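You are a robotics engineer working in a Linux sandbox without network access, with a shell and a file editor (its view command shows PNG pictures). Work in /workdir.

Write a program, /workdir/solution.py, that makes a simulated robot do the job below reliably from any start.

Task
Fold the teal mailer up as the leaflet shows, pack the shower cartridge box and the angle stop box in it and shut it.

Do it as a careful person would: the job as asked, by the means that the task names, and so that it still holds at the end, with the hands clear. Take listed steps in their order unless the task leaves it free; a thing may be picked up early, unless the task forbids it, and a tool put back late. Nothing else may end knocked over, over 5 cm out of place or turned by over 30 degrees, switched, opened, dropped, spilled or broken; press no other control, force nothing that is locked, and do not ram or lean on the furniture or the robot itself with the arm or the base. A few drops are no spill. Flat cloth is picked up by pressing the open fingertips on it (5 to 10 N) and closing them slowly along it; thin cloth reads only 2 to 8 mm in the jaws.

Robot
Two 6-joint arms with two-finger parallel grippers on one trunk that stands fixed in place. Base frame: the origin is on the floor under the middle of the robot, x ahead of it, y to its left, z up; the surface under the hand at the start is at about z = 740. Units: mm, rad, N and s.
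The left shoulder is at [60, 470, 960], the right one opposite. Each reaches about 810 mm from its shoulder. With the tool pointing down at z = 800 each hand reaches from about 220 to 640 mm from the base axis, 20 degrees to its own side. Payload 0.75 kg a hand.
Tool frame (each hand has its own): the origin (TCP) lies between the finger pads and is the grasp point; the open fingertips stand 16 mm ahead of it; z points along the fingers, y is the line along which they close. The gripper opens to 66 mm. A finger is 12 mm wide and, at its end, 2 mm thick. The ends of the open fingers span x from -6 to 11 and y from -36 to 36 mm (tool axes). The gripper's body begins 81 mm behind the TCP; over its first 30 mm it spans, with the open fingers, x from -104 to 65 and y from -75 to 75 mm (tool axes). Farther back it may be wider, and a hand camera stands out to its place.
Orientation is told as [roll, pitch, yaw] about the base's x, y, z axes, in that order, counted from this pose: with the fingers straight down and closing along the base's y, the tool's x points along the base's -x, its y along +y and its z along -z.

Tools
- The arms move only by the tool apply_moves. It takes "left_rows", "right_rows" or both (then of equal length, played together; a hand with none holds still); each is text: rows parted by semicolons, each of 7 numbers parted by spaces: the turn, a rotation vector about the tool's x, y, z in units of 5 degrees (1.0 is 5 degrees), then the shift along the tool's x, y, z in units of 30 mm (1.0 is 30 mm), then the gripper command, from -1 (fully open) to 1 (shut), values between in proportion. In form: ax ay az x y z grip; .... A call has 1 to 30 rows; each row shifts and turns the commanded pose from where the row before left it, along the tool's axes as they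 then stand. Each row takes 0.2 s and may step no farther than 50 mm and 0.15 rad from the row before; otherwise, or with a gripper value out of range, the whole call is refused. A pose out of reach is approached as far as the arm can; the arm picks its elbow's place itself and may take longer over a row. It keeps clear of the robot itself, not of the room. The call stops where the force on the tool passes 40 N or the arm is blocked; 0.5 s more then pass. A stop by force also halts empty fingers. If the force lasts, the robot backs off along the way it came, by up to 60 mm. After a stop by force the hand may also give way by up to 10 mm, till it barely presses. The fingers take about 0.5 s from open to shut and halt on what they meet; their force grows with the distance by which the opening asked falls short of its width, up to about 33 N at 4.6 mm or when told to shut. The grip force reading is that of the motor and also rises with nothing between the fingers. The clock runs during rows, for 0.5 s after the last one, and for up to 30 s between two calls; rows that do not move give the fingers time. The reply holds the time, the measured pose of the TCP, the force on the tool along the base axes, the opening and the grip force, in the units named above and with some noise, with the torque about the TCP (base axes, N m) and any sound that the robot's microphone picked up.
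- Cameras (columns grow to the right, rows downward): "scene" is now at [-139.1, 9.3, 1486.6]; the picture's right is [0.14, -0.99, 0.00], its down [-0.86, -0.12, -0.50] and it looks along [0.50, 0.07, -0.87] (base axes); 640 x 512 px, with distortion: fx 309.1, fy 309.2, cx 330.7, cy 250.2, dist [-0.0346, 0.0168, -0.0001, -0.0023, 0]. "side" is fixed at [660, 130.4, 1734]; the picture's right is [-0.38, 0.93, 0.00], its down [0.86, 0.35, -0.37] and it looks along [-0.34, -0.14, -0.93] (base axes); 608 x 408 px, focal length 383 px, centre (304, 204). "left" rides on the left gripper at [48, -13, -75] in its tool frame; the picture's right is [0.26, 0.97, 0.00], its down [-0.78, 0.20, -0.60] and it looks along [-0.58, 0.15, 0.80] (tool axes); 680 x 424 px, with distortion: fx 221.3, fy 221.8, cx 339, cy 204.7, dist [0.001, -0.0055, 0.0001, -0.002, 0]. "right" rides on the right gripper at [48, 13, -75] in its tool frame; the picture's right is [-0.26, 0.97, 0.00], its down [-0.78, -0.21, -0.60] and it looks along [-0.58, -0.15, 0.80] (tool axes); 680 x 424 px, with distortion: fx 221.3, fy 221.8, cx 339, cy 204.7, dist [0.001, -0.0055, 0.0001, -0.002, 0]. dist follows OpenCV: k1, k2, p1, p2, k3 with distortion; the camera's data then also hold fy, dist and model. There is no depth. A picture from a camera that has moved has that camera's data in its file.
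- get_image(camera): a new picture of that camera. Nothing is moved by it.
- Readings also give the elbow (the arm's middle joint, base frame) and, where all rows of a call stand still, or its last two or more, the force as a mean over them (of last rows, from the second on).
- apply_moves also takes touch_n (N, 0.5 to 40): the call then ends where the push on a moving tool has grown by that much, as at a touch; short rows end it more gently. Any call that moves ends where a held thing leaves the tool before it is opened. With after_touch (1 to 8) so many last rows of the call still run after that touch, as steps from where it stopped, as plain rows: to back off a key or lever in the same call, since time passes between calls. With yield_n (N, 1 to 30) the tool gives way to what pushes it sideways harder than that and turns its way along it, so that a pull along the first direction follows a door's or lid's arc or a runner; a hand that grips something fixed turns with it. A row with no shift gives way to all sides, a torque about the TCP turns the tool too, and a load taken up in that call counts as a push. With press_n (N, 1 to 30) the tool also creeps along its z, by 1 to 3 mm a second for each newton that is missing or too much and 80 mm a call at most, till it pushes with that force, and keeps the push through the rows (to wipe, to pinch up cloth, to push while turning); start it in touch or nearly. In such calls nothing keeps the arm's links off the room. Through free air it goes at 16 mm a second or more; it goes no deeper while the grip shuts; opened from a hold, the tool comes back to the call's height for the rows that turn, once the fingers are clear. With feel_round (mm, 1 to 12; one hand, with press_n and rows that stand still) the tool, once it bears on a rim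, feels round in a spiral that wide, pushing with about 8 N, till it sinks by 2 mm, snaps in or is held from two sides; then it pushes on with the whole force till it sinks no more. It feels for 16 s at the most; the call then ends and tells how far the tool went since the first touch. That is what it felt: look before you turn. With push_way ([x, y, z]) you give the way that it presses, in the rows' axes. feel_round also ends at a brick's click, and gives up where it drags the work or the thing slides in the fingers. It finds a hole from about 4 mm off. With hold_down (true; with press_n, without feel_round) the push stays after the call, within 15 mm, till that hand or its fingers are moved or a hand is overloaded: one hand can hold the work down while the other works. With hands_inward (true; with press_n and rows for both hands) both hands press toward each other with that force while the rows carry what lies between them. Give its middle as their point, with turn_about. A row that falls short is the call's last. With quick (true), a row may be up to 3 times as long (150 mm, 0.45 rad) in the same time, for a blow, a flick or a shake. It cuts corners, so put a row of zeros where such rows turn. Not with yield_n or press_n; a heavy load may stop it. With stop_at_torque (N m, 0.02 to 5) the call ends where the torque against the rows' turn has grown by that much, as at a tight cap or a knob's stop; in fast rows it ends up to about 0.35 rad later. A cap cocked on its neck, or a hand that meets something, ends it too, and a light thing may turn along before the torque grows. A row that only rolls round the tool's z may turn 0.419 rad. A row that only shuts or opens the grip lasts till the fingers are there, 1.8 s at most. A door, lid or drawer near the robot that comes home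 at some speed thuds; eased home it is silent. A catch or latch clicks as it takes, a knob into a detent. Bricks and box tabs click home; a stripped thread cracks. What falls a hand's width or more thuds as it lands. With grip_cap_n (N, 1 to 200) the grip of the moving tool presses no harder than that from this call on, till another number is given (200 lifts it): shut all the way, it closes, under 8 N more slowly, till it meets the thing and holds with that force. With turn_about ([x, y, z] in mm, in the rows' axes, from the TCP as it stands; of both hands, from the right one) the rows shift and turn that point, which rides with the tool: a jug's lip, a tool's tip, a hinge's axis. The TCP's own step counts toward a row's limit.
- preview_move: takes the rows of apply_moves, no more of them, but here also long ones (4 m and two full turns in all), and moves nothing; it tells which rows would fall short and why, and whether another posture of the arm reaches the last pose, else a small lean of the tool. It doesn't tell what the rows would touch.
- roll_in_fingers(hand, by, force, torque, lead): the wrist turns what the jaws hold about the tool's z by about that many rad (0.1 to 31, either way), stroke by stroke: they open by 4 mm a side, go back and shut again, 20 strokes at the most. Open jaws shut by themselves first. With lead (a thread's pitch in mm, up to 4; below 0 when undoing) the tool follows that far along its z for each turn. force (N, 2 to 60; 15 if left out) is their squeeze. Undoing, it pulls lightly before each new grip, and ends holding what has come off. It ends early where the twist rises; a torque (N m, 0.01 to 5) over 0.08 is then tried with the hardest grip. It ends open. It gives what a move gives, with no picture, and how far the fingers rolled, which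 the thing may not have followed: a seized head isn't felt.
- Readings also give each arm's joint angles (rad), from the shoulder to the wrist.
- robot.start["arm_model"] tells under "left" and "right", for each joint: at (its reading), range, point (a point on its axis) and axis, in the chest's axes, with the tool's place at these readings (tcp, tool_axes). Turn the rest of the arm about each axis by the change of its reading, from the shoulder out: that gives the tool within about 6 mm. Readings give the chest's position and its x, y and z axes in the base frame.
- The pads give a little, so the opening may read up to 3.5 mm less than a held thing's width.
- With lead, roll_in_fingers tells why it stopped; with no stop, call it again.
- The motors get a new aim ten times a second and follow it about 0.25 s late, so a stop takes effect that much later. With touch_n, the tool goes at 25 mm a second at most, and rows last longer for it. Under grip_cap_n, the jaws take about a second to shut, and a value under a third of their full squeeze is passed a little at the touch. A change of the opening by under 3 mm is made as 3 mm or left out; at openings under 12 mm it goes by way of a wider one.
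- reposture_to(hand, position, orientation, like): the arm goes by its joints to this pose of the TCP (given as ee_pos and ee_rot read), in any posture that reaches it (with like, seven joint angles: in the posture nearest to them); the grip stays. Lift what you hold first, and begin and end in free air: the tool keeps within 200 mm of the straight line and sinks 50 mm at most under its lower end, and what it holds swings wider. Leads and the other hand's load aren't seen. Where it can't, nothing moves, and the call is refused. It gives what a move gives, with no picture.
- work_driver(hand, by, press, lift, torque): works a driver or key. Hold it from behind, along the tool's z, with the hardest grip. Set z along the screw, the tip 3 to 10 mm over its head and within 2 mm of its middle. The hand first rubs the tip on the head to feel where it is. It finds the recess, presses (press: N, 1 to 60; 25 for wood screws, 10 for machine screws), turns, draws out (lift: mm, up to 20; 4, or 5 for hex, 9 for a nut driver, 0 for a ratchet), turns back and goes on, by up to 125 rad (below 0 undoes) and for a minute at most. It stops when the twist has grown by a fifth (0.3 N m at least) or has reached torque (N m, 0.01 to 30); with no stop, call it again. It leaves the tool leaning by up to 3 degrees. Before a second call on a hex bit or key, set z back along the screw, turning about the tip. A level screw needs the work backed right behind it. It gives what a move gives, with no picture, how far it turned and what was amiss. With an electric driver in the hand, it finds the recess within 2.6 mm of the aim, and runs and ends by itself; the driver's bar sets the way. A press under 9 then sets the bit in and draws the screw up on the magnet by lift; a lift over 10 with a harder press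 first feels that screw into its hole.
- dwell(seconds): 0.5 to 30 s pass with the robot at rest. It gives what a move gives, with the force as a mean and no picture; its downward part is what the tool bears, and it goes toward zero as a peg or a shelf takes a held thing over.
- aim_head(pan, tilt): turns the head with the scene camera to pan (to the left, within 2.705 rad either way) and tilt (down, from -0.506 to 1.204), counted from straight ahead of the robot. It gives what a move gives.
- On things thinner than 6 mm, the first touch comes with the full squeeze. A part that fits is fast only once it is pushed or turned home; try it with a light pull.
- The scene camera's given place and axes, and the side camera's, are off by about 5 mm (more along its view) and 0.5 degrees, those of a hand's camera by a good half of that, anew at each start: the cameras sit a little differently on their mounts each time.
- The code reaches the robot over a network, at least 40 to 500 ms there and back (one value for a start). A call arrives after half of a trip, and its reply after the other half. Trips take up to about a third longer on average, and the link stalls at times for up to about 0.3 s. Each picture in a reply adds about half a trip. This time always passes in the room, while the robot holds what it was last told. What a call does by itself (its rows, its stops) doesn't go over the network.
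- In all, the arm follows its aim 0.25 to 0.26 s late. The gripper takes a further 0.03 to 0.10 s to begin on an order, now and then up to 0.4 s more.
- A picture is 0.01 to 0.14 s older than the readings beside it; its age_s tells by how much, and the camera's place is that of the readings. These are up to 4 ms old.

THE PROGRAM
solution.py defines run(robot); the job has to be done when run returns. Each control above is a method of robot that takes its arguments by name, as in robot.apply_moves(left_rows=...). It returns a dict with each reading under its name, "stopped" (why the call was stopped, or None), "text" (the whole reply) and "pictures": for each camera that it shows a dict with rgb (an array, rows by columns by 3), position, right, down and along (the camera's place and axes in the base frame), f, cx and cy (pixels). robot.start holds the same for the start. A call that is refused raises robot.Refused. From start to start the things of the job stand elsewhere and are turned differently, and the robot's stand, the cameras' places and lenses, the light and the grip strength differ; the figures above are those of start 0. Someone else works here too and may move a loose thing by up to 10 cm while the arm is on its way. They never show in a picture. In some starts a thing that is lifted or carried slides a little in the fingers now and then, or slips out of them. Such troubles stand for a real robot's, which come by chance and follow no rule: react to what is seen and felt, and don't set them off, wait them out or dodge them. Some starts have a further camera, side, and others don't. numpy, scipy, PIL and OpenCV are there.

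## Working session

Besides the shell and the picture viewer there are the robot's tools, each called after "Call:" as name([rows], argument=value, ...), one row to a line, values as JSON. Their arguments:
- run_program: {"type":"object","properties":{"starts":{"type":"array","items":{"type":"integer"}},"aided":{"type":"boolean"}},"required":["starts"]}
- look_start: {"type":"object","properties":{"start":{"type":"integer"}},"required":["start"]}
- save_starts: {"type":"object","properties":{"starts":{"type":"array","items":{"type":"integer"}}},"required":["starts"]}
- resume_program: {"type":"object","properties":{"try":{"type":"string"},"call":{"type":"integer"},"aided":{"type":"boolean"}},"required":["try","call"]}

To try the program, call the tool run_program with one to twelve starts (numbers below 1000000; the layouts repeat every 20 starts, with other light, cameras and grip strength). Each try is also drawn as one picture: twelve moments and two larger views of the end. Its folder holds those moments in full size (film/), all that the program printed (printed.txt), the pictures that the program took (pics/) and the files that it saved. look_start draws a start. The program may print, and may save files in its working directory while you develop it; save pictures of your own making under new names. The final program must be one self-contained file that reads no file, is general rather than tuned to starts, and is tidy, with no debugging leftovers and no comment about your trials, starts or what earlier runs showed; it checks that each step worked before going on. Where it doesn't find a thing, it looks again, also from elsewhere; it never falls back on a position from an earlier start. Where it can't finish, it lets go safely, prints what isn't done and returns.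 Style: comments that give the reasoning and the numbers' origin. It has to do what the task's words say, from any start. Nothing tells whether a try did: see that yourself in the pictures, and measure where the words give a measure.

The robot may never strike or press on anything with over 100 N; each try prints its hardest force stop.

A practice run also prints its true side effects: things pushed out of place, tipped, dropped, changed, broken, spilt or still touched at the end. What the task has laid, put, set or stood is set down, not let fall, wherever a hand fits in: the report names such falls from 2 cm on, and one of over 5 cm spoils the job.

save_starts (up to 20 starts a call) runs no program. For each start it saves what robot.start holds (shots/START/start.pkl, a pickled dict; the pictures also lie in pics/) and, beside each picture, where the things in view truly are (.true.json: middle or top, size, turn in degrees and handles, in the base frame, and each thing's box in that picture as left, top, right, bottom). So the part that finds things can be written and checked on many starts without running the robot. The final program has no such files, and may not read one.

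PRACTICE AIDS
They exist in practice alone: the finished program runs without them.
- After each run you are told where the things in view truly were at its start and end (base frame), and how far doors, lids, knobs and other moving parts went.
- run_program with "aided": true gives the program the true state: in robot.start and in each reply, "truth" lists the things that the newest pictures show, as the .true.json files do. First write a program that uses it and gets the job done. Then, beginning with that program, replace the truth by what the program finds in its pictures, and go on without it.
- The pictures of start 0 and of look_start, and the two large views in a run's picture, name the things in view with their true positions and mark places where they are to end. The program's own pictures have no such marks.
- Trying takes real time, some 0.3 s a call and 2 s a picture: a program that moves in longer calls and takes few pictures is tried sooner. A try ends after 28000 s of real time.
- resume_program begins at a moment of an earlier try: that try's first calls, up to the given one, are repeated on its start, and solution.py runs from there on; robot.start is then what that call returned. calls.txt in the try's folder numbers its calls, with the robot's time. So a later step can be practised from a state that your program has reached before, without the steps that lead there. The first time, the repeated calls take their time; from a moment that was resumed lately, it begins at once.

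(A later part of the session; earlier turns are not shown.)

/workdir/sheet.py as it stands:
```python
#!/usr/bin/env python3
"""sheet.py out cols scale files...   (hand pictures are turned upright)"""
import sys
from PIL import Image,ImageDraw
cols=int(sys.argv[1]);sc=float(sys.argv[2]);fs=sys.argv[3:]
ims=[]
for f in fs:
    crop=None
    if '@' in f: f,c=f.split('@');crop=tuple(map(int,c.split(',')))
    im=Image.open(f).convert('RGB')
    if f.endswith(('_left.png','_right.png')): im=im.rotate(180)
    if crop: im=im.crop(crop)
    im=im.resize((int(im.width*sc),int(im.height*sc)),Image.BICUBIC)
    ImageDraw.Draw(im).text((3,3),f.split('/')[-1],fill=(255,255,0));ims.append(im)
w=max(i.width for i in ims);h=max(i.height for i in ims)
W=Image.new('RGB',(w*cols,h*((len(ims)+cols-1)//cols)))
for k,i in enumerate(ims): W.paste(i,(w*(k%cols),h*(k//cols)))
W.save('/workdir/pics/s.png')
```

View /workdir/pics/s.png

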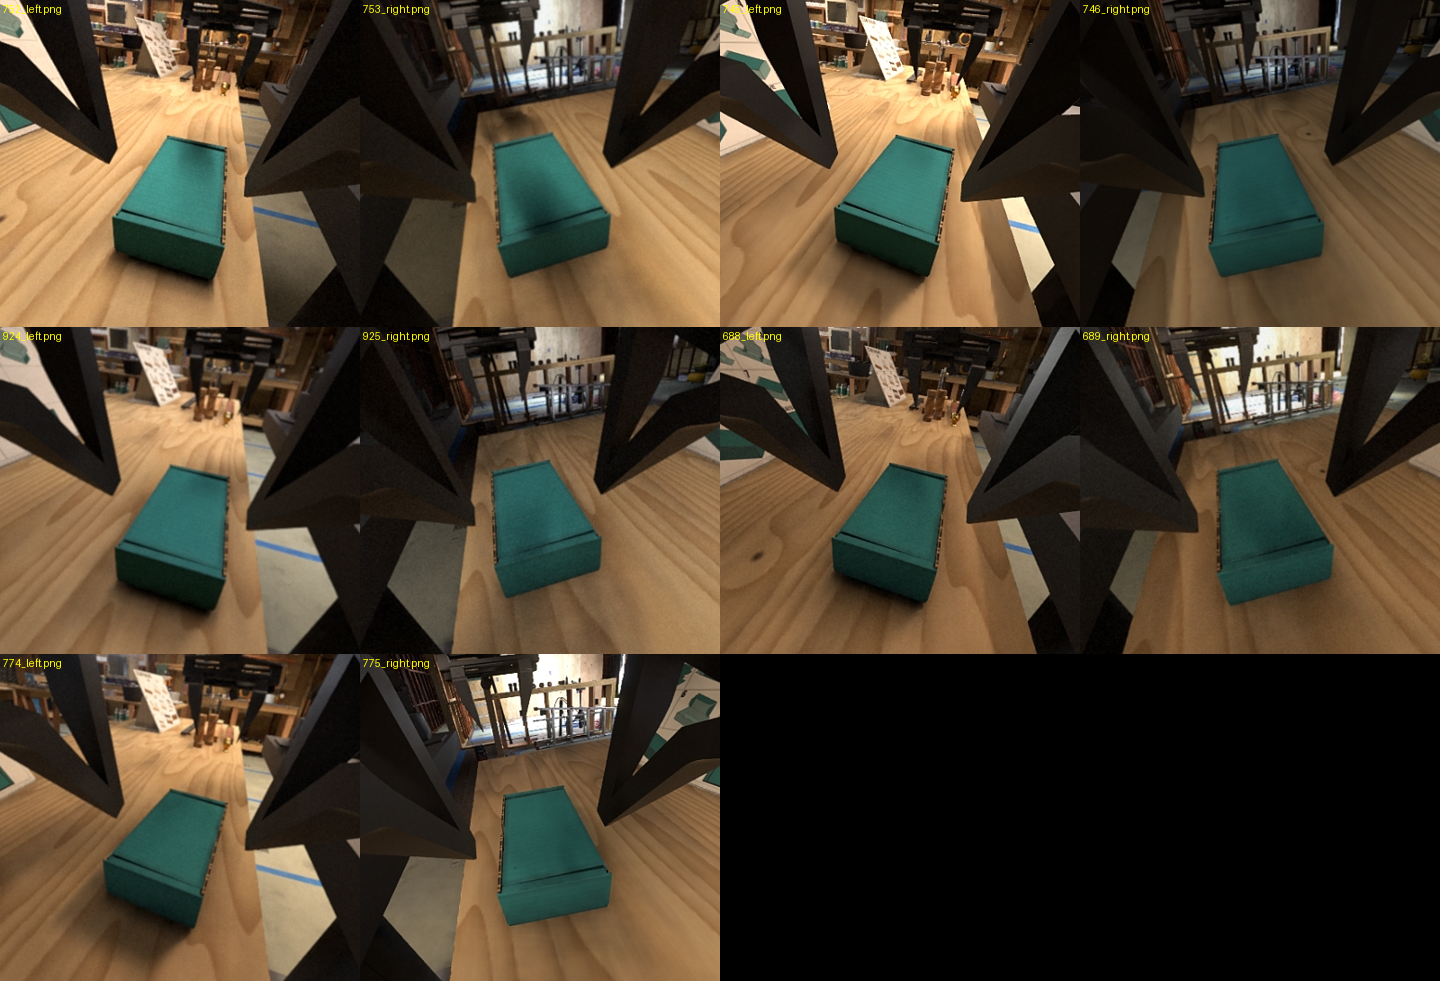

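```bash
cd /workdir && F=""; for s in 1012 1013 1014 1015 1019 1002; do for f in $(ls runs/061_start$s/pics/*.png | tail -2); do F="$F $f@140,60,540,424"; done; done; python3 sheet.py 4 0.9 $F; sed -n 1000,1040p dev/f_job.py; sed -n 698,706p dev/f_job.py
```

```text
            self.park(right)
            self.push_lid(left, 91, 5, 30)
            sight.expect('lid', 90, 3)

        def shut(least):
            return lambda slack: sight.angle('lid') > least - 3 * slack and sight.angle('tuck') > 65

        for arm, holder in ((right, left), (left, right)):
            wing = 'wing' + END[arm.side]
            self.step('folding the%s wing' % END[arm.side], self.bent(89, wing), lambda: held(holder, 85, 14, lambda: self.fold_wing(arm)), 3)
            sight.settle({wing: 91})
        self.step('tucking the lid in', shut(70), tuck_in, 9)
        self.repeat('pressing the lid home', shut(86), press_home, 3, at_least=1)
    def packed(self, box):
        # The space that leaves room for the wings, the tuck flap and the lid.
        return box.lies_within(self.views, self.sight.centre() + block((-78, 78), (-44, 48), (CARD, 46)) @ self.sight.axes())

    # --- the lid
    def seat_rims(self):
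        """Press both rims down to their stops, where they leave the wings the most room."""
        sight = self.sight
        self.touch_down({arm: (sight.point(arm.side * 85, -5, 54), self.abreast(arm, 41)) for arm in self.arms}, 14, 56)
```

View /workdir/pics/s.png

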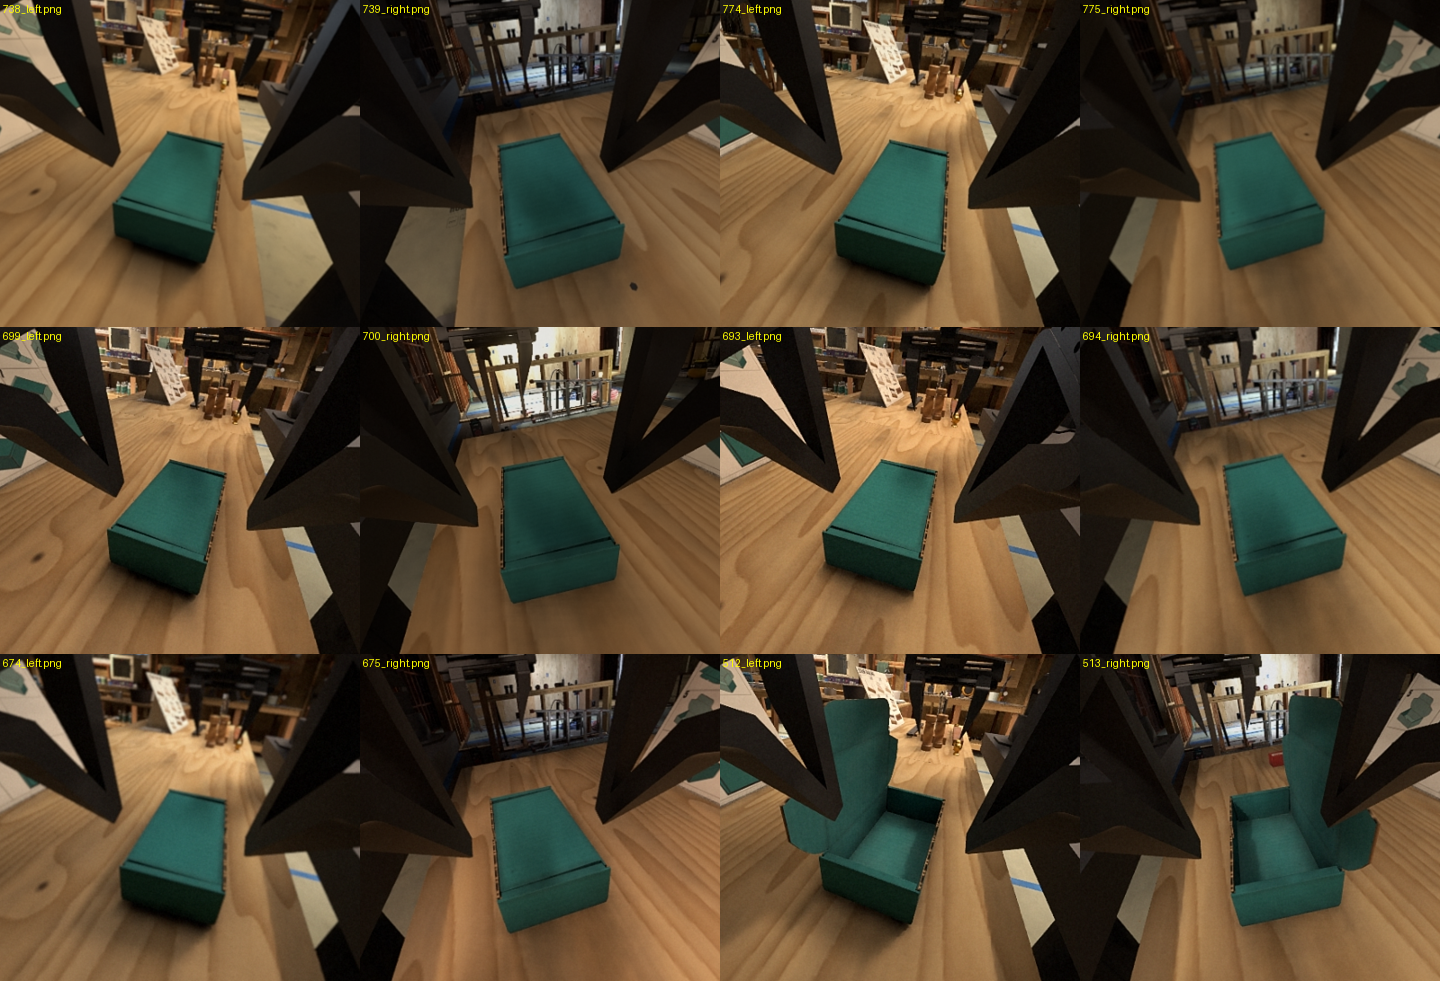

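```bash
cd /workdir; sed -n 1,8p runs/061_start1002/calls.txt | cut -c1-400; wc runs/061_start1002/calls.txt; cat runs/061_start1002/pics/513_right.json | cut -c1-600; echo; cat replay.py
```

```text
1 4.2 s apply_moves
2 4.6 s get_image
3 10.2 s apply_moves
4 10.5 s get_image
5 13.1 s apply_moves
6 13.4 s get_image
7 20.6 s apply_moves
8 23.8 s apply_moves
  472  1888 11087 runs/061_start1002/calls.txt
{"position": [315.7, -218.0, 947.0], "right": [-0.9732, 0.1999, 0.1139], "down": [0.2002, 0.4909, 0.8479], "along": [0.1135, 0.848, -0.5178], "f": 221.3, "cx": 339.0, "cy": 204.7, "fy": 221.8, "dist": [0.001, -0.0055, 0.0001, -0.002, 0], "model": "radial", "age_s": 0.129}

"""replay.py RUN [from to]: run the present vision code over each recorded survey, from the recorded belief"""
import sys,glob,pickle,time,os,re
import numpy as np,cv2
sys.path.insert(0,'/workdir')
from tools import snaps
G={}
exec(''.join(open(f).read() for f in sorted(glob.glob('/workdir/dev/[a-z]_*.py'))),G)
globals().update({k:v for k,v in G.items() if not k.startswith('__') and k!='run'})
def lv(f):
    d=pickle.load(open(f,'rb'));d['rgb']=cv2.imdecode(d['rgb'],1);return d
class Replay(Job):
    def __init__(s,run):
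        s.dir=sorted(glob.glob(f'/workdir/runs/{run}*'),key=len)[0];s.snaps=snaps(run);d=s.snaps[min(s.snaps)]
        s.files={int(f.split('/')[-1][1:4]):f for f in glob.glob(s.dir+'/v*.pkl')}
        st=pickle.load(open('/workdir/shots/%d/start.pkl'%(int(run.split('start')[1])%20),'rb'))
        s.robot=None;s.reading=st;s.arms=s.left,s.right=Arm(s,'left'),Arm(s,'right');s.sight=Sight(s)
        for a,v in zip(s.arms,d['parts']): a.kin.__dict__.update(v['kin'])
        s.draw=False
    def cam(s,n): return s.files[n].split('_')[-1][:-4] if n in s.files else None
    def picture(s,camera):
        s.n+=1;s.reading=s.snaps[s.n-1]['bot']['reading'];d=lv(s.files[s.n]);s.T=d['T'];return d
    def truth(s): return {TN[k[12:]]:(t['now'],s.n-t['n']) for k,t in s.T.items() if k[12:] in TN}
    def debug_fit(s,views,x,hits,share):
        t=s.truth();o=''
        if 'teal mailer' in s.T: m=s.T['teal mailer'];d=x[30:33]-np.r_[m['centre'][:2],m['yaw']];d[2]=wrap(d[2]);o='d(%.0f %.0f %.1f)'%tuple(d)
        s.err={k:x[32+INDEX[k]]-v for k,(v,age) in t.items() if k not in s.sight.fast}
        o+=''.join(f' {short(k)}={x[32+INDEX[k]]:.0f}/{t[k][0]:.0f}' for k,e in s.err.items() if abs(e)>2.5)
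        s.line=f"#{s.n} {hits} {share:.2f} {o}";s.share=share
        if s.draw:
            for v in views:
                off,J,_,uv,_=s.sight.match(v,x,3);im=v.rgb.copy();im[v.usable<.5]//=2;im=cv2.resize(im,None,fx=2,fy=2,interpolation=cv2.INTER_CUBIC)
                for p,e in zip(uv,off): cv2.circle(im,tuple(np.round(p*2+.5).astype(int)),1,(255,255,0) if abs(e)<1.5 else (255,0,0),-1)
                cv2.imwrite('/workdir/pics/o%03d_%s.jpg'%(s.n,v.camera),im[::-1,::-1,::-1] if v.camera!='scene' else im[...,::-1])
    def groups(s): return [n for n in sorted(s.files) if (s.cam(n),s.cam(n+1),s.cam(n+2))==('scene','left','right')]
    def load(s,n):
        S=s.sight;d=s.snaps[n-1]['parts'];S.__dict__.update({k:(v.copy() if hasattr(v,'copy') else v) for k,v in d[2].items()})
        for a,v in zip(s.arms,d): a.offsets=v['offsets']
        if 'seen' not in d[2]:
            prev=[m for m in s.groups() if m<n-4]
            S.seen=s.snaps[min(k for k in s.snaps if k>=prev[-1]+2)]['parts'][2]['x'] if prev else S.x.copy()
        s.n=n-1
    def step(s,n):
        s.load(n);s.views=[s.sight.view(c) for c in('scene','left','right')];return s.sight.find(s.views,.6)
if __name__=='__main__':
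    b=Replay(sys.argv[1]);lo,hi=map(int,sys.argv[2:4]) if len(sys.argv)>3 else (0,9999)
    for n in b.groups():
        if lo<=n+2<=hi:
            b.draw=lo==hi;t=time.time();ok=b.step(n)
            if os.environ.get('ALL') or lo==hi or b.share<.72 or max(map(abs,b.err.values()),default=0)>6: print(sys.argv[1][-3:],b.line,'' if ok else 'REFUSED','%.0fs'%(time.time()-t),flush=True)
```

```bash
cd /workdir && cat dev/d_sight.py
```

```text
# ------------------------------------------------------------------ seeing
BLUR = 1.1  # px: the cameras' own softness and the smoothing against their grain
WORKTOP = block((180, 680), (-520, 520), (TABLE, TABLE + 35))


def look_up(image, uv):
    return cv2.remap(image, uv[..., 0].astype(np.float32), uv[..., 1].astype(np.float32), cv2.INTER_LINEAR)


def across(uv, normal, steps):
    return uv[:, None] + normal[:, None] * steps[:, None]


def camera_pose(picture):
    axes = np.array([picture['right'], picture['down'], picture['along']], float).T
    return np.array(picture['position'], float), Rotation.from_matrix(axes).as_matrix()


class View:
    """A picture freed of lens distortion, with its camera's pose."""

    def __init__(self, camera, picture):
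        self.camera = camera
        self.given = self.p, self.R = camera_pose(picture)
        self.f, self.c = vec(picture['f'], picture.get('fy', picture['f'])), vec(picture['cx'], picture['cy'])
        K = np.array([[self.f[0], 0, self.c[0]], [0, self.f[1], self.c[1]], [0, 0, 1]])
        dist = np.array(picture.get('dist', np.zeros(5)), float)
        self.rgb = cv2.undistort(np.ascontiguousarray(picture['rgb'], np.uint8), K, dist)
        self.shape = self.rgb.shape[:2]
        inside = cv2.undistort(np.full(self.shape, 255, np.uint8), K, dist)
        self.usable = (cv2.erode(inside, np.ones((3, 3), np.uint8), borderValue=0) > 250).astype(np.float32)
        self.soft = cv2.GaussianBlur(self.rgb.astype(np.float32), (0, 0), 0.7)
        red, green = self.soft[..., 0], self.soft[..., 1]
        # Green less red, over their sum, is about +0.3 on the card, -0.2 on wood and 0 on the
        # robot. The plain difference places a blurred edge truly; black pixels tell nothing.
        self.teal = green - red
        self.evidence = np.clip((self.teal - 0.08 * (green + red)) / 6, -1, 1) * self.usable

    def local(self, P):
        return (P - self.p) @ self.R

    def pixel(self, P):
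        Q = self.local(P)
        return Q[..., :2] / np.maximum(Q[..., 2:], 5) * self.f + self.c

    def rays(self, uv):
        return np.c_[(np.reshape(uv, (-1, 2)) - self.c) / self.f, np.ones(np.size(uv) // 2)] @ self.R.T

    def at_height(self, uv, z):
        rays = self.rays(uv)
        return self.p + rays * (z - self.p[2]) / rays[:, 2:]

    def cover(self, bodies):
        """Mask of the pixels that these convex bodies cover."""
        mask, near = np.zeros(self.shape, np.uint8), 8
        for corners in bodies:
            Q = self.local(corners)
            behind, ahead = Q[Q[:, 2] < near, None], Q[None, Q[:, 2] >= near]
            if ahead.size:
                cut = behind + (ahead - behind) * (near - behind[..., 2:]) / (ahead - behind)[..., 2:]
                Q = np.r_[ahead[0], cut.reshape(-1, 3)]
                outline = cv2.convexHull(((Q[:, :2] / Q[:, 2:] * self.f + self.c) * 16).astype(np.int32))
                cv2.fillConvexPoly(mask, outline, 1, cv2.LINE_8, 4)
        return mask

    def ignore(self, bodies, margin):
        self.usable[cv2.dilate(self.cover(bodies), np.ones((2 * margin + 1,) * 2, np.uint8)) > 0] = 0
        self.evidence *= self.usable

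    def cast(self, uv, R, t):
        """How deep these pixels see into the posed mailer, and whether they see teal."""
        rays = np.float32(self.rays(uv).T)
        depth, teal = np.full(rays.shape[1], np.inf, np.float32), np.zeros(rays.shape[1], np.float32)
        for (planes, faces), Q, p in zip(PLANES, R, t):
            normals = planes[:, :3] @ Q.T
            slope = np.float32(normals) @ rays + np.float32(1e-9)
            reach = np.float32(planes[:, 3] + normals @ (p - self.p))[:, None] / slope
            entry = np.where(slope < 0, reach, 0)
            near = entry.max(0)
            hit = (near < np.where(slope > 0, reach, depth).min(0)) & (near > 0)
            depth[hit], teal[hit] = near[hit], faces[entry[:, hit].argmax(0)]
        return depth.reshape(uv.shape[:-1]), teal.reshape(uv.shape[:-1])

    def edges(self, R, t):
        """Samples where the posed mailer shows an end of the teal.

        Gives their panels, places, pixels, normals, lengths (px) and the pattern of teal across them.
        """
        panel, P, along = SAMPLES
        P, along = np.einsum('nij,nj->ni', R[panel], P) + t[panel], np.einsum('nij,nj->ni', R[panel], along)
        uv, distance = self.pixel(P), self.local(P)[:, 2]
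        d = self.pixel(P + along / 2) - self.pixel(P - along / 2)
        length = np.linalg.norm(d, axis=1) + 1e-9
        normal = d[:, ::-1] * vec(1, -1) / length[:, None]
        depth, teal = self.cast(across(uv, normal, vec(-0.05, 0.05)), R, t)
        keep = np.flatnonzero((teal[:, 0] != teal[:, 1]) & (depth.min(1) > distance - 1.5) & (distance > 20)
                              & (look_up(self.usable, across(uv, normal, vec(-4, 0, 4))).min(1) > 0.99))
        fine = np.arange(-6, 6, 0.5) + 0.25
        blur = np.exp(-0.5 * ((fine[:, None] - np.arange(-4, 5)) / BLUR) ** 2)
        pattern = self.cast(across(uv[keep], normal[keep], fine), R, t)[1] @ (blur / blur.sum(0))
        clear = np.ptp(pattern, axis=1) > 0.55  # slits and far cut edges are too thin to show
        return *(part[keep[clear]] for part in (panel, P, uv, normal, length)), pattern[clear]

    def edge_offsets(self, uv, normal, pattern, reach):
        """How far along each normal the pattern shows in the picture (nan if not within reach)."""
        if not len(uv):
            return np.zeros(0)
        pattern = pattern - pattern.mean(1, keepdims=True)
        strength = np.linalg.norm(pattern, axis=1, keepdims=True)
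        line = across(uv, normal, np.arange(-reach - 5, reach + 6.0))
        seen, usable, evidence = (sliding_window_view(look_up(image, line), 9, 1) for image in (self.teal, self.usable, self.evidence))
        likeness = np.einsum('nsk,nk->ns', seen, pattern) / strength / (3 * seen.std(2) + 1e-3)
        a, b, c = likeness[:, :-2], likeness[:, 1:-1], likeness[:, 2:]
        # A peak counts if it has the pattern's shape and runs from teal to something else.
        valid = (usable.min(2) > 0.99) & (evidence.max(2) > 0.7) & (seen.min(2) < 0.35 * seen.max(2))
        peak = (b > a) & (b >= c) & (b > 0.8) & valid[:, 1:-1]
        offset = np.where(peak, np.arange(-reach, reach + 1) + (c - a) / np.maximum(4 * b - 2 * a - 2 * c, 1e-6), 1e9)
        offset = offset[np.arange(len(uv)), np.abs(offset).argmin(1)]
        return np.where(offset < 1e8, offset, np.nan)

    def agreement(self, bodies):
        """Teal pixels less other pixels within these bodies' silhouette."""
        mask = self.cover(bodies)
        return cv2.mean(self.evidence, mask)[0] * cv2.countNonZero(mask)


class Sight:
    """A Kalman filter over all that the pictures tell.

    Its state (mm, degrees): per arm six encoder offsets and the hand camera's error on its
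    mount; the head camera's error; the mailer's x, y, yaw and its sixteen crease angles.
    """
    FIRST = {'left': 0, 'right': 12, 'scene': 24}
    XY, ANGLES = 30, 32

    def __init__(self, bot):
        self.bot = bot
        # The maker's figures: tips 2 to 6 degrees off, mostly at the wrist; the head camera
        # 5 mm and 0.5 degrees off, a hand camera a good half of that.
        arm = [1, 0.6, 0.6, 3, 2, 2] + [3] * 3 + [0.3] * 3
        self.x = np.zeros(self.ANGLES + len(PANELS))
        self.P = np.diag(np.r_[arm, arm, [6] * 3, [0.5] * 3, [0.01] * (2 + len(PANELS))] ** 2)
        self.x[self.XY] = 400
        self.mounts, self.fast, self.seen = {}, set(), self.x.copy()
        for arm in bot.arms:
            (p, R), (cp, cR) = arm.read_pose(), camera_pose(bot.reading['pictures'][arm.hand])
            self.mounts[arm.hand] = R.T @ (cp - p), R.T @ cR

    # --- the mailer as now believed
    def centre(self):
        return vec(*self.x[self.XY:self.ANGLES], TABLE)

    def yaw(self):
        return self.x[self.ANGLES]

    def axes(self):
        return rot(EZ, self.yaw()).T

    def point(self, x, y, z):
        return self.centre() + vec(x, y, z) @ self.axes()

    def angle(self, panel):
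        return self.x[self.ANGLES + INDEX[panel]]

    def panels(self, x=None):
        x = self.x if x is None else x
        return place_panels(x[self.XY], x[self.XY + 1], x[self.ANGLES:])

    def bodies(self, x=None):
        return [corners @ R.T + t for corners, R, t in zip(CORNERS, *self.panels(x)[:2])]

    def posed(self, panel, point, angles):
        """Where a point of the blank would be at these crease angles, and its panel's rotation."""
        x = self.x.copy()
        for name, angle in angles.items():
            x[self.ANGLES + INDEX[name]] = angle
        R, t = (part[INDEX[panel]] for part in self.panels(x)[:2])
        return R @ point + t, R

    def reset(self, i, value, spread):
        self.P[i, :] = self.P[:, i] = 0
        self.x[i], self.P[i, i] = value, spread ** 2

    def expect(self, panel, angle, spread):
        """What a step should have done to a crease: the guess from which the next pictures are fitted."""
        self.reset(self.ANGLES + INDEX[panel], angle, spread)

    def expect_place(self, p, yaw, mm, degrees):
        self.reset(self.XY, p[0], mm)
        self.reset(self.XY + 1, p[1], mm)
        self.expect('floor', yaw, degrees)

    def settle(self, angles):
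        """These creases are held by the fold from now on."""
        for panel, angle in angles.items():
            self.expect(panel, angle, 0.5)
        self.fast |= set(angles)

    def loosen(self):
        """Any step may shift the mailer a little; folded creases sag, flat ones take a slight set."""
        creases = [0 if name in self.fast else 4 if self.angle(name) > 15 else 1 for name in list(PANELS)[1:]]
        i = np.arange(self.XY, len(self.x))
        self.P[i, i] += vec(6, 6, 2.5, *creases) ** 2

    # --- pictures
    def view(self, camera):
        """A new picture, with the robot's own parts masked out."""
        view = View(camera, self.bot.picture(camera))
        if camera != 'scene':
            shift, turn = self.mounts[camera]
            tool = view.R @ turn.T
            view.joints = self.bot.arm(camera).read_joints((view.p - tool @ shift, tool))
        self.aim(view, self.x)
        view.ignore([DECK], 3)
        for arm in self.bot.arms:
            view.ignore(*((arm.fingers(), 8) if arm.hand == camera else (arm.fingers() + arm.links(), 3)))
        return view

    def aim(self, view, x):
        """Pose the view's camera for state x; returns how its shift and turn (rad) follow x."""
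        i, B = self.FIRST[view.camera], np.zeros((6, len(x)))
        if view.camera == 'scene':
            tool, (p, R) = np.eye(3), view.given
        else:
            tcp, tool, axes, points = self.bot.arm(view.camera).kin.forward(view.joints + np.radians(x[i:i + 6]))
            shift, turn = self.mounts[view.camera]
            p, R = tcp + tool @ shift, tool @ turn
            B[:, i:i + 6] = np.radians(np.r_[np.cross(axes, p - points).T, axes.T])
            i += 6
        view.p, view.R = p + tool @ x[i:i + 3], expm(tool @ np.radians(x[i + 3:i + 6])) @ R
        B[:3, i:i + 3], B[3:, i + 3:i + 6] = tool, np.radians(tool)
        return B

    def match(self, view, x, reach):
        """Offsets (px) from the model's edges to the picture's, how they follow x, and their weights."""
        B = self.aim(view, x)
        R, t, axes, points = self.panels(x)
        panel, P, uv, normal, length, pattern = view.edges(R, t)
        C, n = view.local(P), normal * view.f
        pull = np.c_[n, -(n * C[:, :2]).sum(1) / C[:, 2]] / C[:, 2:] @ view.R.T
        J = -np.c_[pull, np.cross(P - view.p, pull)] @ B
        J[:, self.XY:self.ANGLES] = pull[:, :2]
        J[:, self.ANGLES:] = np.radians(np.einsum('nj,nkj->nk', pull, np.cross(axes, P[:, None] - points))) * CARRIED[panel]
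        # Neighbouring samples err alike, so 20 px of edge count as one.
        return view.edge_offsets(uv, normal, pattern, reach), J, np.minimum(length, 6) / 20, uv, panel

    def fit(self, views, x):
        """Robust Gauss-Newton from x, with a shrinking search; returns state, information, hits and their share."""
        prior = np.linalg.inv(self.P)
        for reach in (30, 20, 12, 8, 5, 4, 3, 3):
            offset, J, worth = (np.concatenate(part) for part in list(zip(*(self.match(view, x, reach) for view in views)))[:3])
            share, found = worth[np.abs(offset) < 1.5].sum() / max(worth.sum(), 1e-6), np.isfinite(offset)
            offset, J, worth = offset[found], J[found], worth[found]
            step, scale = np.zeros(len(x)), max(reach / 4, 1)
            for _ in range(4):
                weight = worth / (1 + ((offset - J @ step) / scale) ** 2) ** 2 / scale ** 2
                information = J.T @ (J * weight[:, None]) + prior
                step = np.linalg.solve(information, J.T @ (weight * offset) + prior @ (self.x - x))
            x = x + step
        # The lid cannot sink into the box, and only the front wall can keep the tuck flap bent square.
        lid, tuck = (x[self.ANGLES + INDEX[name]] for name in ('lid', 'tuck'))
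        return x, information, int((np.abs(offset) < 1.5).sum()), share * (lid < 100 and (tuck < 78 or lid > 62))

    def believe(self, x, P):
        self.x, self.P, self.seen = x.copy(), (P + P.T) / 2, x.copy()
        for arm in self.bot.arms:
            i = self.FIRST[arm.hand]
            arm.offsets = np.radians(x[i:i + 6])

    def accept(self, views, x, information, hits, share, least):
        """Take a fit in, if it explains enough of the edges."""
        self.bot.debug_fit(views, x, hits, share)  # DEV
        good = share >= least and hits >= 40 * len(views)
        if good:
            self.believe(x, np.linalg.inv(information))
        for view in views:
            self.aim(view, self.x)
        return good

    def confirms(self, view):
        """Whether the picture shows the mailer just where it is believed to be."""
        offset, _, worth = self.match(view, self.x, 3)[:3]
        return worth[np.abs(offset) < 1.5].sum() > 0.75 * worth.sum()

    def calibrate(self, camera):
        """Fit one picture of a camera whose pose is still in doubt, from several guesses at it."""
        views, spread, random = [self.view(camera)], np.linalg.cholesky(self.P), np.random.default_rng(0)
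        fits = []
        for i in range(12):
            fits.append(self.fit(views, self.x + spread @ random.normal(size=len(self.x)) * (i > 0)))
            if fits[-1][3] > 0.9:
                break
        return self.accept(views, *max(fits, key=lambda f: f[2] * f[3] - (f[0] - self.x) @ np.linalg.solve(self.P, f[0] - self.x)), 0.7)

    def search(self, view, yaws):
        """Slide the mailer's silhouette over the head camera's picture, at each of these yaws."""
        best, evidence = (-np.inf,), np.pad(view.evidence * view.cover([WORKTOP, WORKTOP + 170 * EZ]), 100)
        for yaw in yaws:
            x = self.x.copy()
            x[self.ANGLES] = yaw
            mask = view.cover(self.bodies(x))
            left, top, width, height = cv2.boundingRect(mask)
            shape = np.pad(mask[top:top + height, left:left + width], 5)
            # Teal inside counts for it, teal in a band around it against it.
            template = np.float32(2.0 * shape - cv2.dilate(shape, np.ones((11, 11), np.uint8)))
            _, score, _, place = cv2.minMaxLoc(cv2.matchTemplate(evidence, template, cv2.TM_CCORR))
            best = max(best, (score, yaw, *(vec(*place) - 95 - (left, top))))
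        hub = self.point(*HUB)
        shift = view.at_height(view.pixel(hub) + best[2:], TABLE)[0] - hub
        self.expect_place(self.centre() + shift, best[1], 15, 5)

    def scan(self, views, x):
        """Swing each loose crease through its range; keep what fits the silhouettes clearly better."""
        for view in views:
            self.aim(view, x)

        def score(i, angle):
            bodies = self.bodies(np.r_[x[:i], angle, x[i + 1:]])
            return sum(view.agreement(bodies) for view in views) - 1.5 * abs(angle - x[i])

        changed = False
        for name in list(PANELS)[1:]:
            i = self.ANGLES + INDEX[name]
            if name not in self.fast:
                best, angle = max((score(i, angle), angle) for angle in range(0, 97, 6))
                if best > score(i, x[i]) + 60:  # px: more than a rim of blur could account for
                    x[i], changed = angle, True
                    self.expect(name, angle, 10)
        return changed

    def fits(self, views):
        """A fit from the present belief, and further ones as long as the silhouettes call for other angles."""
        found = [self.fit(views, self.x)]
        while len(views) > 1 and len(found) < 4:
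            x = found[-1][0].copy()
            if not self.scan(views, x):
                break
            found.append(self.fit(views, x))
        return found

    def find(self, views, least, anywhere=False):
        """Bring the mailer's state up to date from these views, the head camera's first.

        The last step may have worked or not, and it may have pushed the mailer away: the best fit decides.
        """
        expected, fits = (self.x, self.P), []
        stepped = [name for name in list(PANELS)[1:] if name not in self.fast
                   and abs((self.x - self.seen)[self.ANGLES + INDEX[name]]) > 5]
        for searching in (anywhere, True):
            for undone in ([], stepped)[:1 + bool(stepped)]:
                self.x, self.P = expected[0].copy(), expected[1].copy()
                for name in undone:
                    self.expect(name, self.seen[self.ANGLES + INDEX[name]], 10)
                yaws = self.yaw() + (np.arange(0, 360, 4) if anywhere else np.arange(-88, 89, 4))
                for _ in range(2 * searching):
                    self.search(views[0], yaws)
                fits += self.fits(views)
                best = max(fits, key=lambda fit: fit[2] * fit[3])
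                if best[3] > 0.9:
                    break
            if best[3] > max(least, 0.72):  # a right fit explains some 70 to 95 % of the edges
                break
        self.x, self.P = expected
        return self.accept(views, *best, least)


class Box:
    """A thing to pack: a cuboid that its colour tells from the wood."""
    WAYS = np.array([heading(a)[:2] for a in range(0, 360, 12)]).T

    def __init__(self, name, size, tint):
        """tint: weights for red, green and blue whose sum is above zero on this box alone."""
        self.name, self.size, self.tint = name, vec(*size), vec(*tint)
        self.p = self.R = None

    def corners(self, p, R):
        return p + block(*[(-0.5, 0.5)] * 3) * self.size @ R.T

    def patches(self, view, zone):
        """Pixels of the largest patches of its colour that show within a convex zone."""
        mask = cv2.medianBlur(np.uint8(view.soft @ self.tint * view.usable > 12) & view.cover([zone]), 3)
        # The label may cut a patch in two, 12 mm apart.
        gap = int(12 * view.f[0] / max(view.p[2] - zone[:, 2].mean(), 120)) + 1
        labels = cv2.connectedComponents(cv2.dilate(mask, np.ones((gap, gap), np.uint8)))[1] * mask
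        areas = np.bincount(labels.ravel())[1:]
        return [np.argwhere(labels == i + 1)[:, ::-1] for i in np.argsort(-areas)[:3] if areas[i] > 20]

    def fit(self, view, patch, pose, guess):
        """Match how far the patch and the cuboid reach in thirty directions; gives the misfit, place and axes."""
        seen = (patch @ self.WAYS).max(0) + 0.5
        scale = 1.5 + view.f[0] / view.local(pose(guess)[0])[2]  # px: the blur, and 1 mm for the rounded corners

        def misfit(x):
            return (seen - (view.pixel(self.corners(*pose(x))) @ self.WAYS).max(0)) / scale

        # Parts may be hidden, so in the end it counts for little where the patch falls short.
        rough = least_squares(misfit, guess, max_nfev=20)
        fine = least_squares(lambda x: np.maximum(misfit(x), np.tanh(misfit(x))), rough.x, max_nfev=20)
        return np.mean(fine.fun ** 2), *pose(fine.x)

    def find(self, view):
        """Look for it lying on the table. The head camera places it within 30 mm, a hand's within 2."""
        def pose(x):
            return vec(*x[:2], TABLE + self.size[2] / 2), rot(EZ, x[2])

        return self.take([self.fit(view, patch, pose, vec(*view.at_height(patch.mean(0), TABLE + self.size[2])[0, :2], yaw))
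                          for patch in self.patches(view, WORKTOP) for yaw in range(0, 180, 45)])

    def find_held(self, view, p, R):
        """Look for it between the jaws, where it can only have slid along the pads or swung between them."""
        def pose(x):
            return self.p + R @ vec(x[0], 0, x[1]), rot(R[:, 1], x[2]) @ self.R

        patches = self.patches(view, p + block((-70, 40), (-30, 30), (-10, 70)) @ R.T)[:1]
        return self.take([self.fit(view, patch, pose, vec(0, 0, swing)) for patch in patches for swing in (0, -20, 20)])

    def lies_within(self, views, space):
        """Whether two cameras or more see it, and none sees it stick out of this convex space."""
        middle = space.mean(0)
        inside = [view.cover([space])[patch[:, 1], patch[:, 0]].mean()
                  for view in views for patch in self.patches(view, middle + (space - middle) * vec(1.6, 1.6, 3))[:1]]
        self.inside = inside  # DEV
        return len(inside) > 1 and min(inside) > 0.95

    def take(self, fits):
        """Believe the best of these fits if its outline is off by less than the blur."""
        misfit, p, R = min(fits, key=lambda fit: fit[0], default=(np.inf, None, None))
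        self.misfit = misfit  # DEV
        if misfit < 0.7:
            self.p, self.R = p, R
        return misfit < 0.7
```

```bash
cd /workdir && ls runs/061_start1017/pics/*_left.png | tail -32 | xargs -n1 basename | tr '\n' ' '; F=$(ls runs/061_start1017/pics/*_left.png | tail -26 | head -12 | sed 's/$/@140,0,540,424/'); python3 sheet.py 4 0.85 $F
```

```text
464_left.png 487_left.png 516_left.png 525_left.png 551_left.png 561_left.png 569_left.png 573_left.png 582_left.png 584_left.png 594_left.png 622_left.png 644_left.png 664_left.png 685_left.png 706_left.png 756_left.png 764_left.png 773_left.png 781_left.png 840_left.png 848_left.png 857_left.png 866_left.png 894_left.png 903_left.png 914_left.png 923_left.png 952_left.png 961_left.png 969_left.png 977_left.png 
```

View /workdir/pics/s.png

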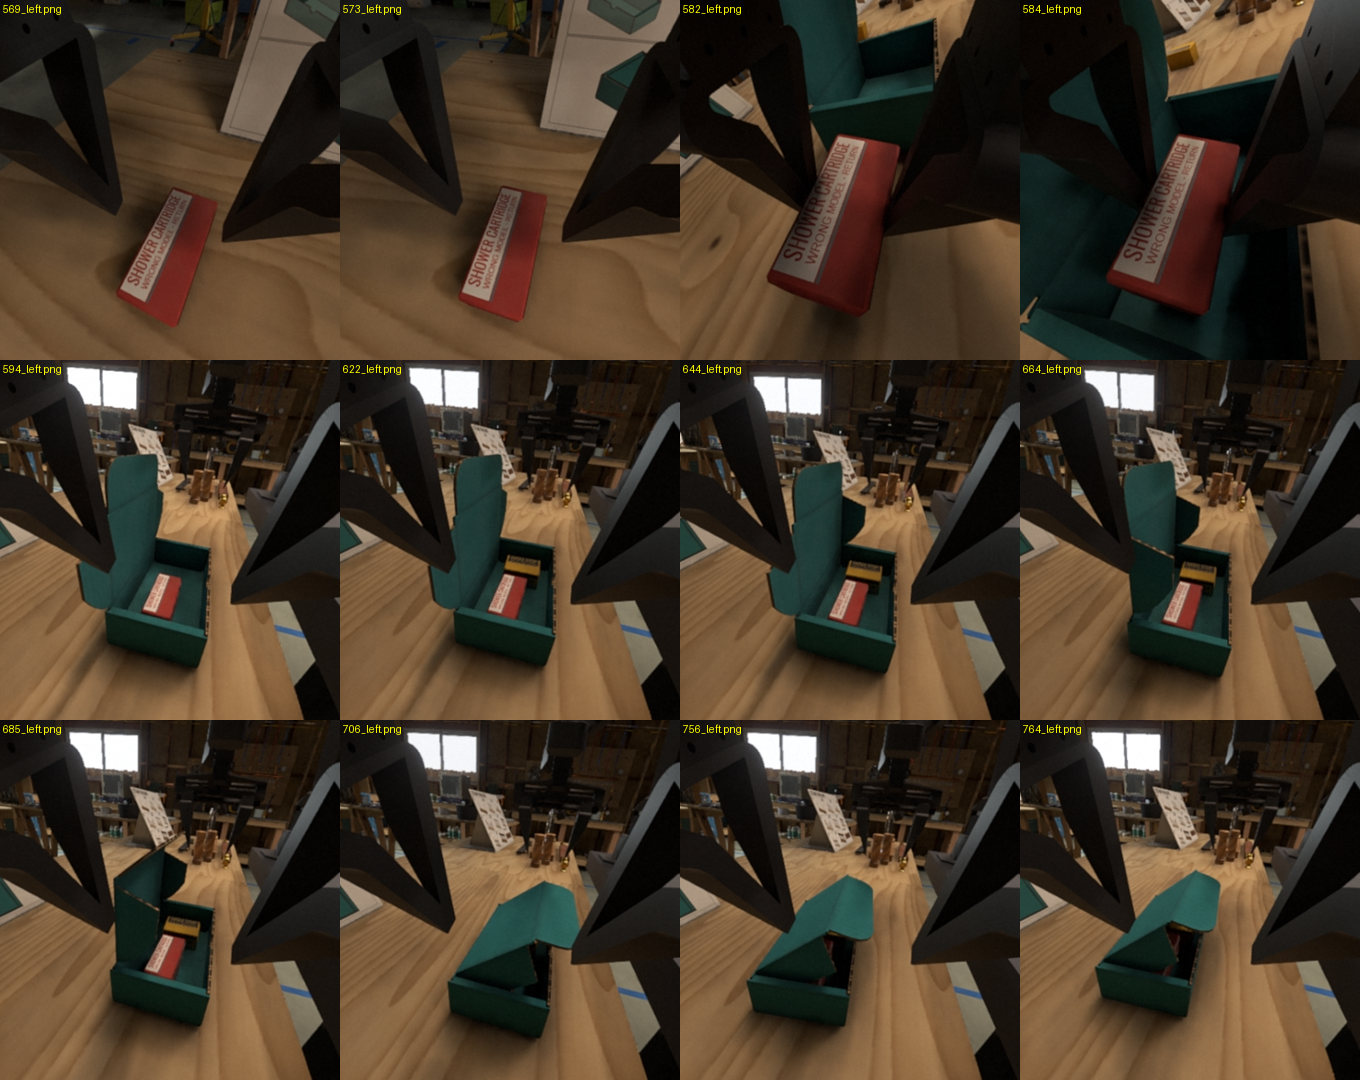

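```bash
cd /workdir && F=$(for n in 705 755 763 772 780 839 847 856 865 893 922 976; do echo runs/061_start1017/pics/${n}_scene.png@240,200,440,340; done); python3 sheet.py 4 1.7 $F; cat dev/c_arm.py
```

```text
# ------------------------------------------------------------------ the arms
JOINTS = [0, 1, 3, 4, 5, 6]  # the third of the seven readings belongs to no joint
# Measured on the arms: how stiff each joint's motor is (N mm/rad), and by how much (rad)
# friction keeps it short of its aim.
STIFFNESS = vec(80, 230, 220, 50, 90, 15) * 1000
STICKING = vec(0.004, 0.0115, 0.0085, 0.004, 0.0035, 0.006)
OPEN = 66.0
TIP = vec(3, 0, 16)  # middle of the shut fingertips, in tool axes
# The finger on the +y side with the jaws shut: a pyramid from the tip to the knuckle, then a post.
FINGER = np.array([(-3, 0, 16), (9, 0, 16), (-3, 2.5, 16), (9, 2.5, 16), (-21, 7, -58), (29, 6, -52),
                   (29, 20, -52), (24, 27, -60), (-21, 26, -60), (-21, 8, -81), (19, 8, -81),
                   (19, 30, -81), (-21, 30, -81)], float)


def block(xs, ys, zs):
    return np.array([(x, y, z) for x in xs for y in ys for z in zs], float)


# The gripper's body is a cross of the fingers' rail and the camera bracket, then comes the wrist.
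BODY = [block((-22, 22), (-75, 75), (-120, -81)), block((-104, 65), (-25, 25), (-140, -65)),
        block((-35, 35), (-35, 35), (-230, -110))]
DECK = block((-200, 172), (-600, 600), (700, 835))  # the robot's own base, which hides the table's near edge


class Kinematics:
    def __init__(self, start, hand):
        model, chest = start['arm_model'][hand], np.array(start['chest position'], float)
        self.at = np.array(model['at'])[JOINTS]
        self.low, self.high = np.array(model['range'])[JOINTS].T
        self.points = np.array(model['point'], float)[JOINTS] + chest
        self.axes = np.array([unit(model['axis'][j]) for j in JOINTS])
        self.tcp = np.array(model['tcp']) + chest
        self.tool = Rotation.from_matrix(np.array(model['tool_axes']).T).as_matrix()

    def forward(self, q):
        """The TCP, the tool's axes, and each joint's axis and a point on it."""
        R, t, axes, points = np.eye(3), np.zeros(3), [], []
        for axis, point, turn in zip(self.axes, self.points, q - self.at):
            axes.append(R @ axis)
            points.append(R @ point + t)
            Q = expm(axis * turn)
            t, R = t + R @ (point - Q @ point), R @ Q
        return R @ self.tcp + t, R @ self.tool, np.array(axes), np.array(points)

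    def inverse(self, p, R, q):
        """Joint angles near q for a pose, and what is left (mm; turns count at the hand's length)."""
        q = np.array(q, float)
        for _ in range(60):
            now, Q, axes, points = self.forward(q)
            error = np.r_[p - now, logm(R @ Q.T) * 200]
            if np.abs(error).max() < 0.01:
                break
            J = np.r_[np.cross(axes, now - points).T, axes.T * 200]
            step = np.linalg.solve(J.T @ J + np.eye(6) * min(100, error @ error * 0.01 + 1e-3), J.T @ error)
            q += step * min(1, 0.3 / np.abs(step).max())
        return q, np.abs(error).max()

    def posture(self, p, R):
        """The one posture used for a pose: elbow up, wrist bent downward."""
        q = self.inverse(p, R, self.at)[0]
        if q[4] < 0:
            q[3:] = q[3] + np.pi, -q[4], q[5] + np.pi
        return wrap(q, 2 * np.pi)

    def allows(self, q):
        return bool(((q > self.low + 0.06) & (q < self.high - 0.06)).all())


class Arm:
    """One arm, steered by the true pose (p, R) of a working point `tip` on the tool.

    The motors get that pose's joint angles, less the encoders' offsets that the cameras
    have shown, plus what friction will swallow, plus what it takes to press with `force`.
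    """

    def __init__(self, bot, hand):
        self.bot, self.hand = bot, hand
        self.side = -1 if hand == 'left' else 1  # the arm reaches in along side * y
        self.kin = Kinematics(bot.reading, hand)
        self.offsets = np.zeros(6)
        self.tip, self.opening, self.load = TIP, OPEN, None
        # Per joint: a steady lag and the friction's band, learnt from moves through the air.
        self.lag = np.c_[np.zeros(6), STICKING]
        self.lag_cov = np.tile(np.diag([0.003 ** 2, 0.002 ** 2]), (6, 1, 1))
        self.restart()

    def read_pose(self):
        r = self.bot.reading
        turn = Rotation.from_euler('xyz', r[self.hand + '_ee_rot']).as_matrix()
        return np.array(r[self.hand + '_ee_pos'], float), turn @ np.diag([-1.0, 1, -1])

    def read_joints(self, pose=None):
        near = np.array(self.bot.reading[self.hand + '_joint angles'])[JOINTS]
        return self.kin.inverse(*(pose or self.read_pose()), near)[0]

    def true_pose(self):
        return self.kin.forward(self.read_joints() + self.offsets)[:2]

    def where(self):
        """Where the working point has got to."""
        p, R = self.true_pose()
        return p + R @ self.tip

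    def gap(self):
        return self.bot.reading[self.hand + '_opening']

    def felt(self):  # DEV
        return np.array(self.bot.reading[self.hand + '_ft_force'], float)  # DEV
  # DEV
    def from_here(self):
        """Plan on from where the hand has got to, not from where it was sent."""
        self.q, self.p, self.R = self.read_joints(), self.where(), self.true_pose()[1]

    def restart(self):
        """After a stop the robot takes the measured pose as its command."""
        self.from_here()
        self.sent, self.aim = self.read_pose(), self.q.copy()
        self.force, self.extra, self.lean, self.give = np.zeros(3), np.zeros(3), np.zeros(6), np.zeros(6)

    def work_with(self, tip):
        """Make this point of the tool the working point."""
        self.p, self.tip = self.p + self.R @ (tip - self.tip), tip

    def row(self, p, R, opening):
        """The row that takes the command toward this pose, as far as a row may."""
        p0, R0 = self.sent
        turn = logm(R0.T @ R)
        part = 1 / max(1, np.linalg.norm(p - p0) / 49, np.linalg.norm(turn) / 0.147)
        self.sent = p0 + (p - p0) * part, R0 @ expm(turn * part)
        values = np.r_[np.degrees(turn) / 5 * part, (p - p0) @ R0 / 30 * part, np.clip(1 - 2 * opening / OPEN, -1, 1)]
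        return ' '.join('%.5f' % v for v in values)

    def solve(self, p, R, near):
        """The joint readings at which the working point truly has this pose."""
        q, left = self.kin.inverse(p - R @ self.tip, R, near + self.offsets)
        if left > 0.5 or not self.kin.allows(q - self.offsets):
            raise OutOfReach(f'the {self.hand} hand cannot reach {np.round(p)}')
        return q - self.offsets

    def plan(self, way):
        """Commands, one a row, through the waypoints: dicts of p, R, opening, force, step (mm a row), n (rows)."""
        before, commands = dict(self.__dict__), []
        try:
            for point in way:
                p0, R0, f0 = self.p, self.R, self.force
                p1, R1, f1 = point.get('p', p0), point.get('R', R0), point.get('force', f0)
                self.opening = point.get('opening', self.opening)
                turn = logm(R0.T @ R1)
                # A row may carry the TCP 50 mm and 0.15 rad; the rest is room for the corrections.
                n = int(np.ceil(max(point.get('n', 1), np.linalg.norm(p1 - p0) / point.get('step', 25),
                                    np.linalg.norm(p1 - p0 - (R1 - R0) @ self.tip) / 34,
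                                    np.linalg.norm(turn) / 0.1) - 1e-6))
                for t in np.arange(1, n + 1) / n:
                    commands += self.step_to(p0 + (p1 - p0) * t, R0 @ expm(turn * t), f0 + (f1 - f0) * t)
                self.p, self.R, self.force = p1, R1, f1
        except OutOfReach:
            self.__dict__.update(before)
            raise
        return commands

    def step_to(self, p, R, force):
        """The commands that take the working point to this nearby pose, pressing with this force."""
        q = self.solve(p, R, self.q)
        if np.abs(q - self.q).max() > 0.35:
            raise OutOfReach(f'the {self.hand} wrist would whip round at {np.round(p)}')
        _, _, axes, points = self.kin.forward(q + self.offsets)
        give = np.cross(axes, p - points) @ (force + self.extra * force.any()) / STIFFNESS
        # Friction acts against the way a joint last went; it flips within a milliradian.
        self.lean = np.clip(self.lean + (q - self.q + 0.3 * (give - self.give)) / 0.001, -1, 1)
        self.lag_cov = self.lag_cov + np.diag([np.abs(q - self.q).max() * 0.006 ** 2, 0])
        self.q, self.give = q, give
        before, self.aim = self.aim, q + self.lag[:, 0] + self.lean * self.lag[:, 1] + give
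        (p0, R0), (p1, R1) = self.kin.forward(before)[:2], self.kin.forward(self.aim)[:2]
        n = int(max(np.linalg.norm(p1 - p0) / 48, np.linalg.norm(logm(R0.T @ R1)) / 0.145)) + 1
        return [self.command(before + (self.aim - before) * (i + 1) / n) for i in range(n)]

    def command(self, aim):
        return *self.kin.forward(aim)[:2], self.opening

    def learn(self, q_before):
        """Kalman step for each joint that has just slid to rest in free air."""
        q = self.read_joints()
        for j in range(6):
            if abs(q[j] - q_before[j]) > 0.003 and abs(self.lean[j]) == 1:
                h, P = vec(1, self.lean[j]), self.lag_cov[j]
                gain = P @ h / (h @ P @ h + 0.002 ** 2)
                self.lag[j] += gain * (self.aim[j] - q[j] - h @ self.lag[j])
                P -= np.outer(gain, h @ P)

    def follow(self, way, **options):
        self.bot.play({self: way}, **options)

    def fly(self, way, within=None):
        """Follow the way through free air; with `within`, nudge until that near its end."""
        self.bot.fly({self: way}, within)

    def insist(self, within, most):
        """In touch: push on, by up to `most` N more than planned, till the tip is that near its place."""
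        for _ in range(3):
            short = self.p - self.where()
            if np.linalg.norm(short) < within:
                return True
            self.q = self.read_joints()
            _, _, axes, points = self.kin.forward(self.q + self.offsets)
            levers = np.cross(axes, self.p - points)
            extra = self.extra + 0.7 * np.linalg.solve(levers.T @ (levers / STIFFNESS[:, None]), short)
            self.extra = extra / max(1, np.linalg.norm(extra) / most)
            self.follow([{}])
        return np.linalg.norm(self.p - self.where()) < within

    def swing_way(self, p, R, **point):
        """Waypoints that turn all joints evenly, which no wrist singularity can upset."""
        q0, q1 = self.q, self.solve(p, R, self.kin.posture(p - R @ self.tip, R) - self.offsets)
        n = int(np.abs(q1 - q0).max() / 0.055) + 1
        poses = [self.kin.forward(q0 + (q1 - q0) * i / n + self.offsets)[:2] for i in range(1, n + 1)]
        return [dict(point, p=tcp + Q @ self.tip, R=Q, step=40) for tcp, Q in poses]

    def fingers(self):
        """Corner points of both fingers in the base frame."""
        p, R = self.true_pose()
        return [p + ((FINGER + EY * self.gap() / 2) * vec(1, s, 1)) @ R.T for s in (1, -1)]

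    def links(self):
        """Rough convex bodies of the gripper's body, the forearm and the upper arm."""
        p, R, _, points = self.kin.forward(self.read_joints() + self.offsets)
        cube = block(*[(-32, 32)] * 3)
        return [p + part @ R.T for part in BODY] + [np.r_[points[i] + cube, points[j] + cube] for i, j in ((1, 2), (2, 4))]
```

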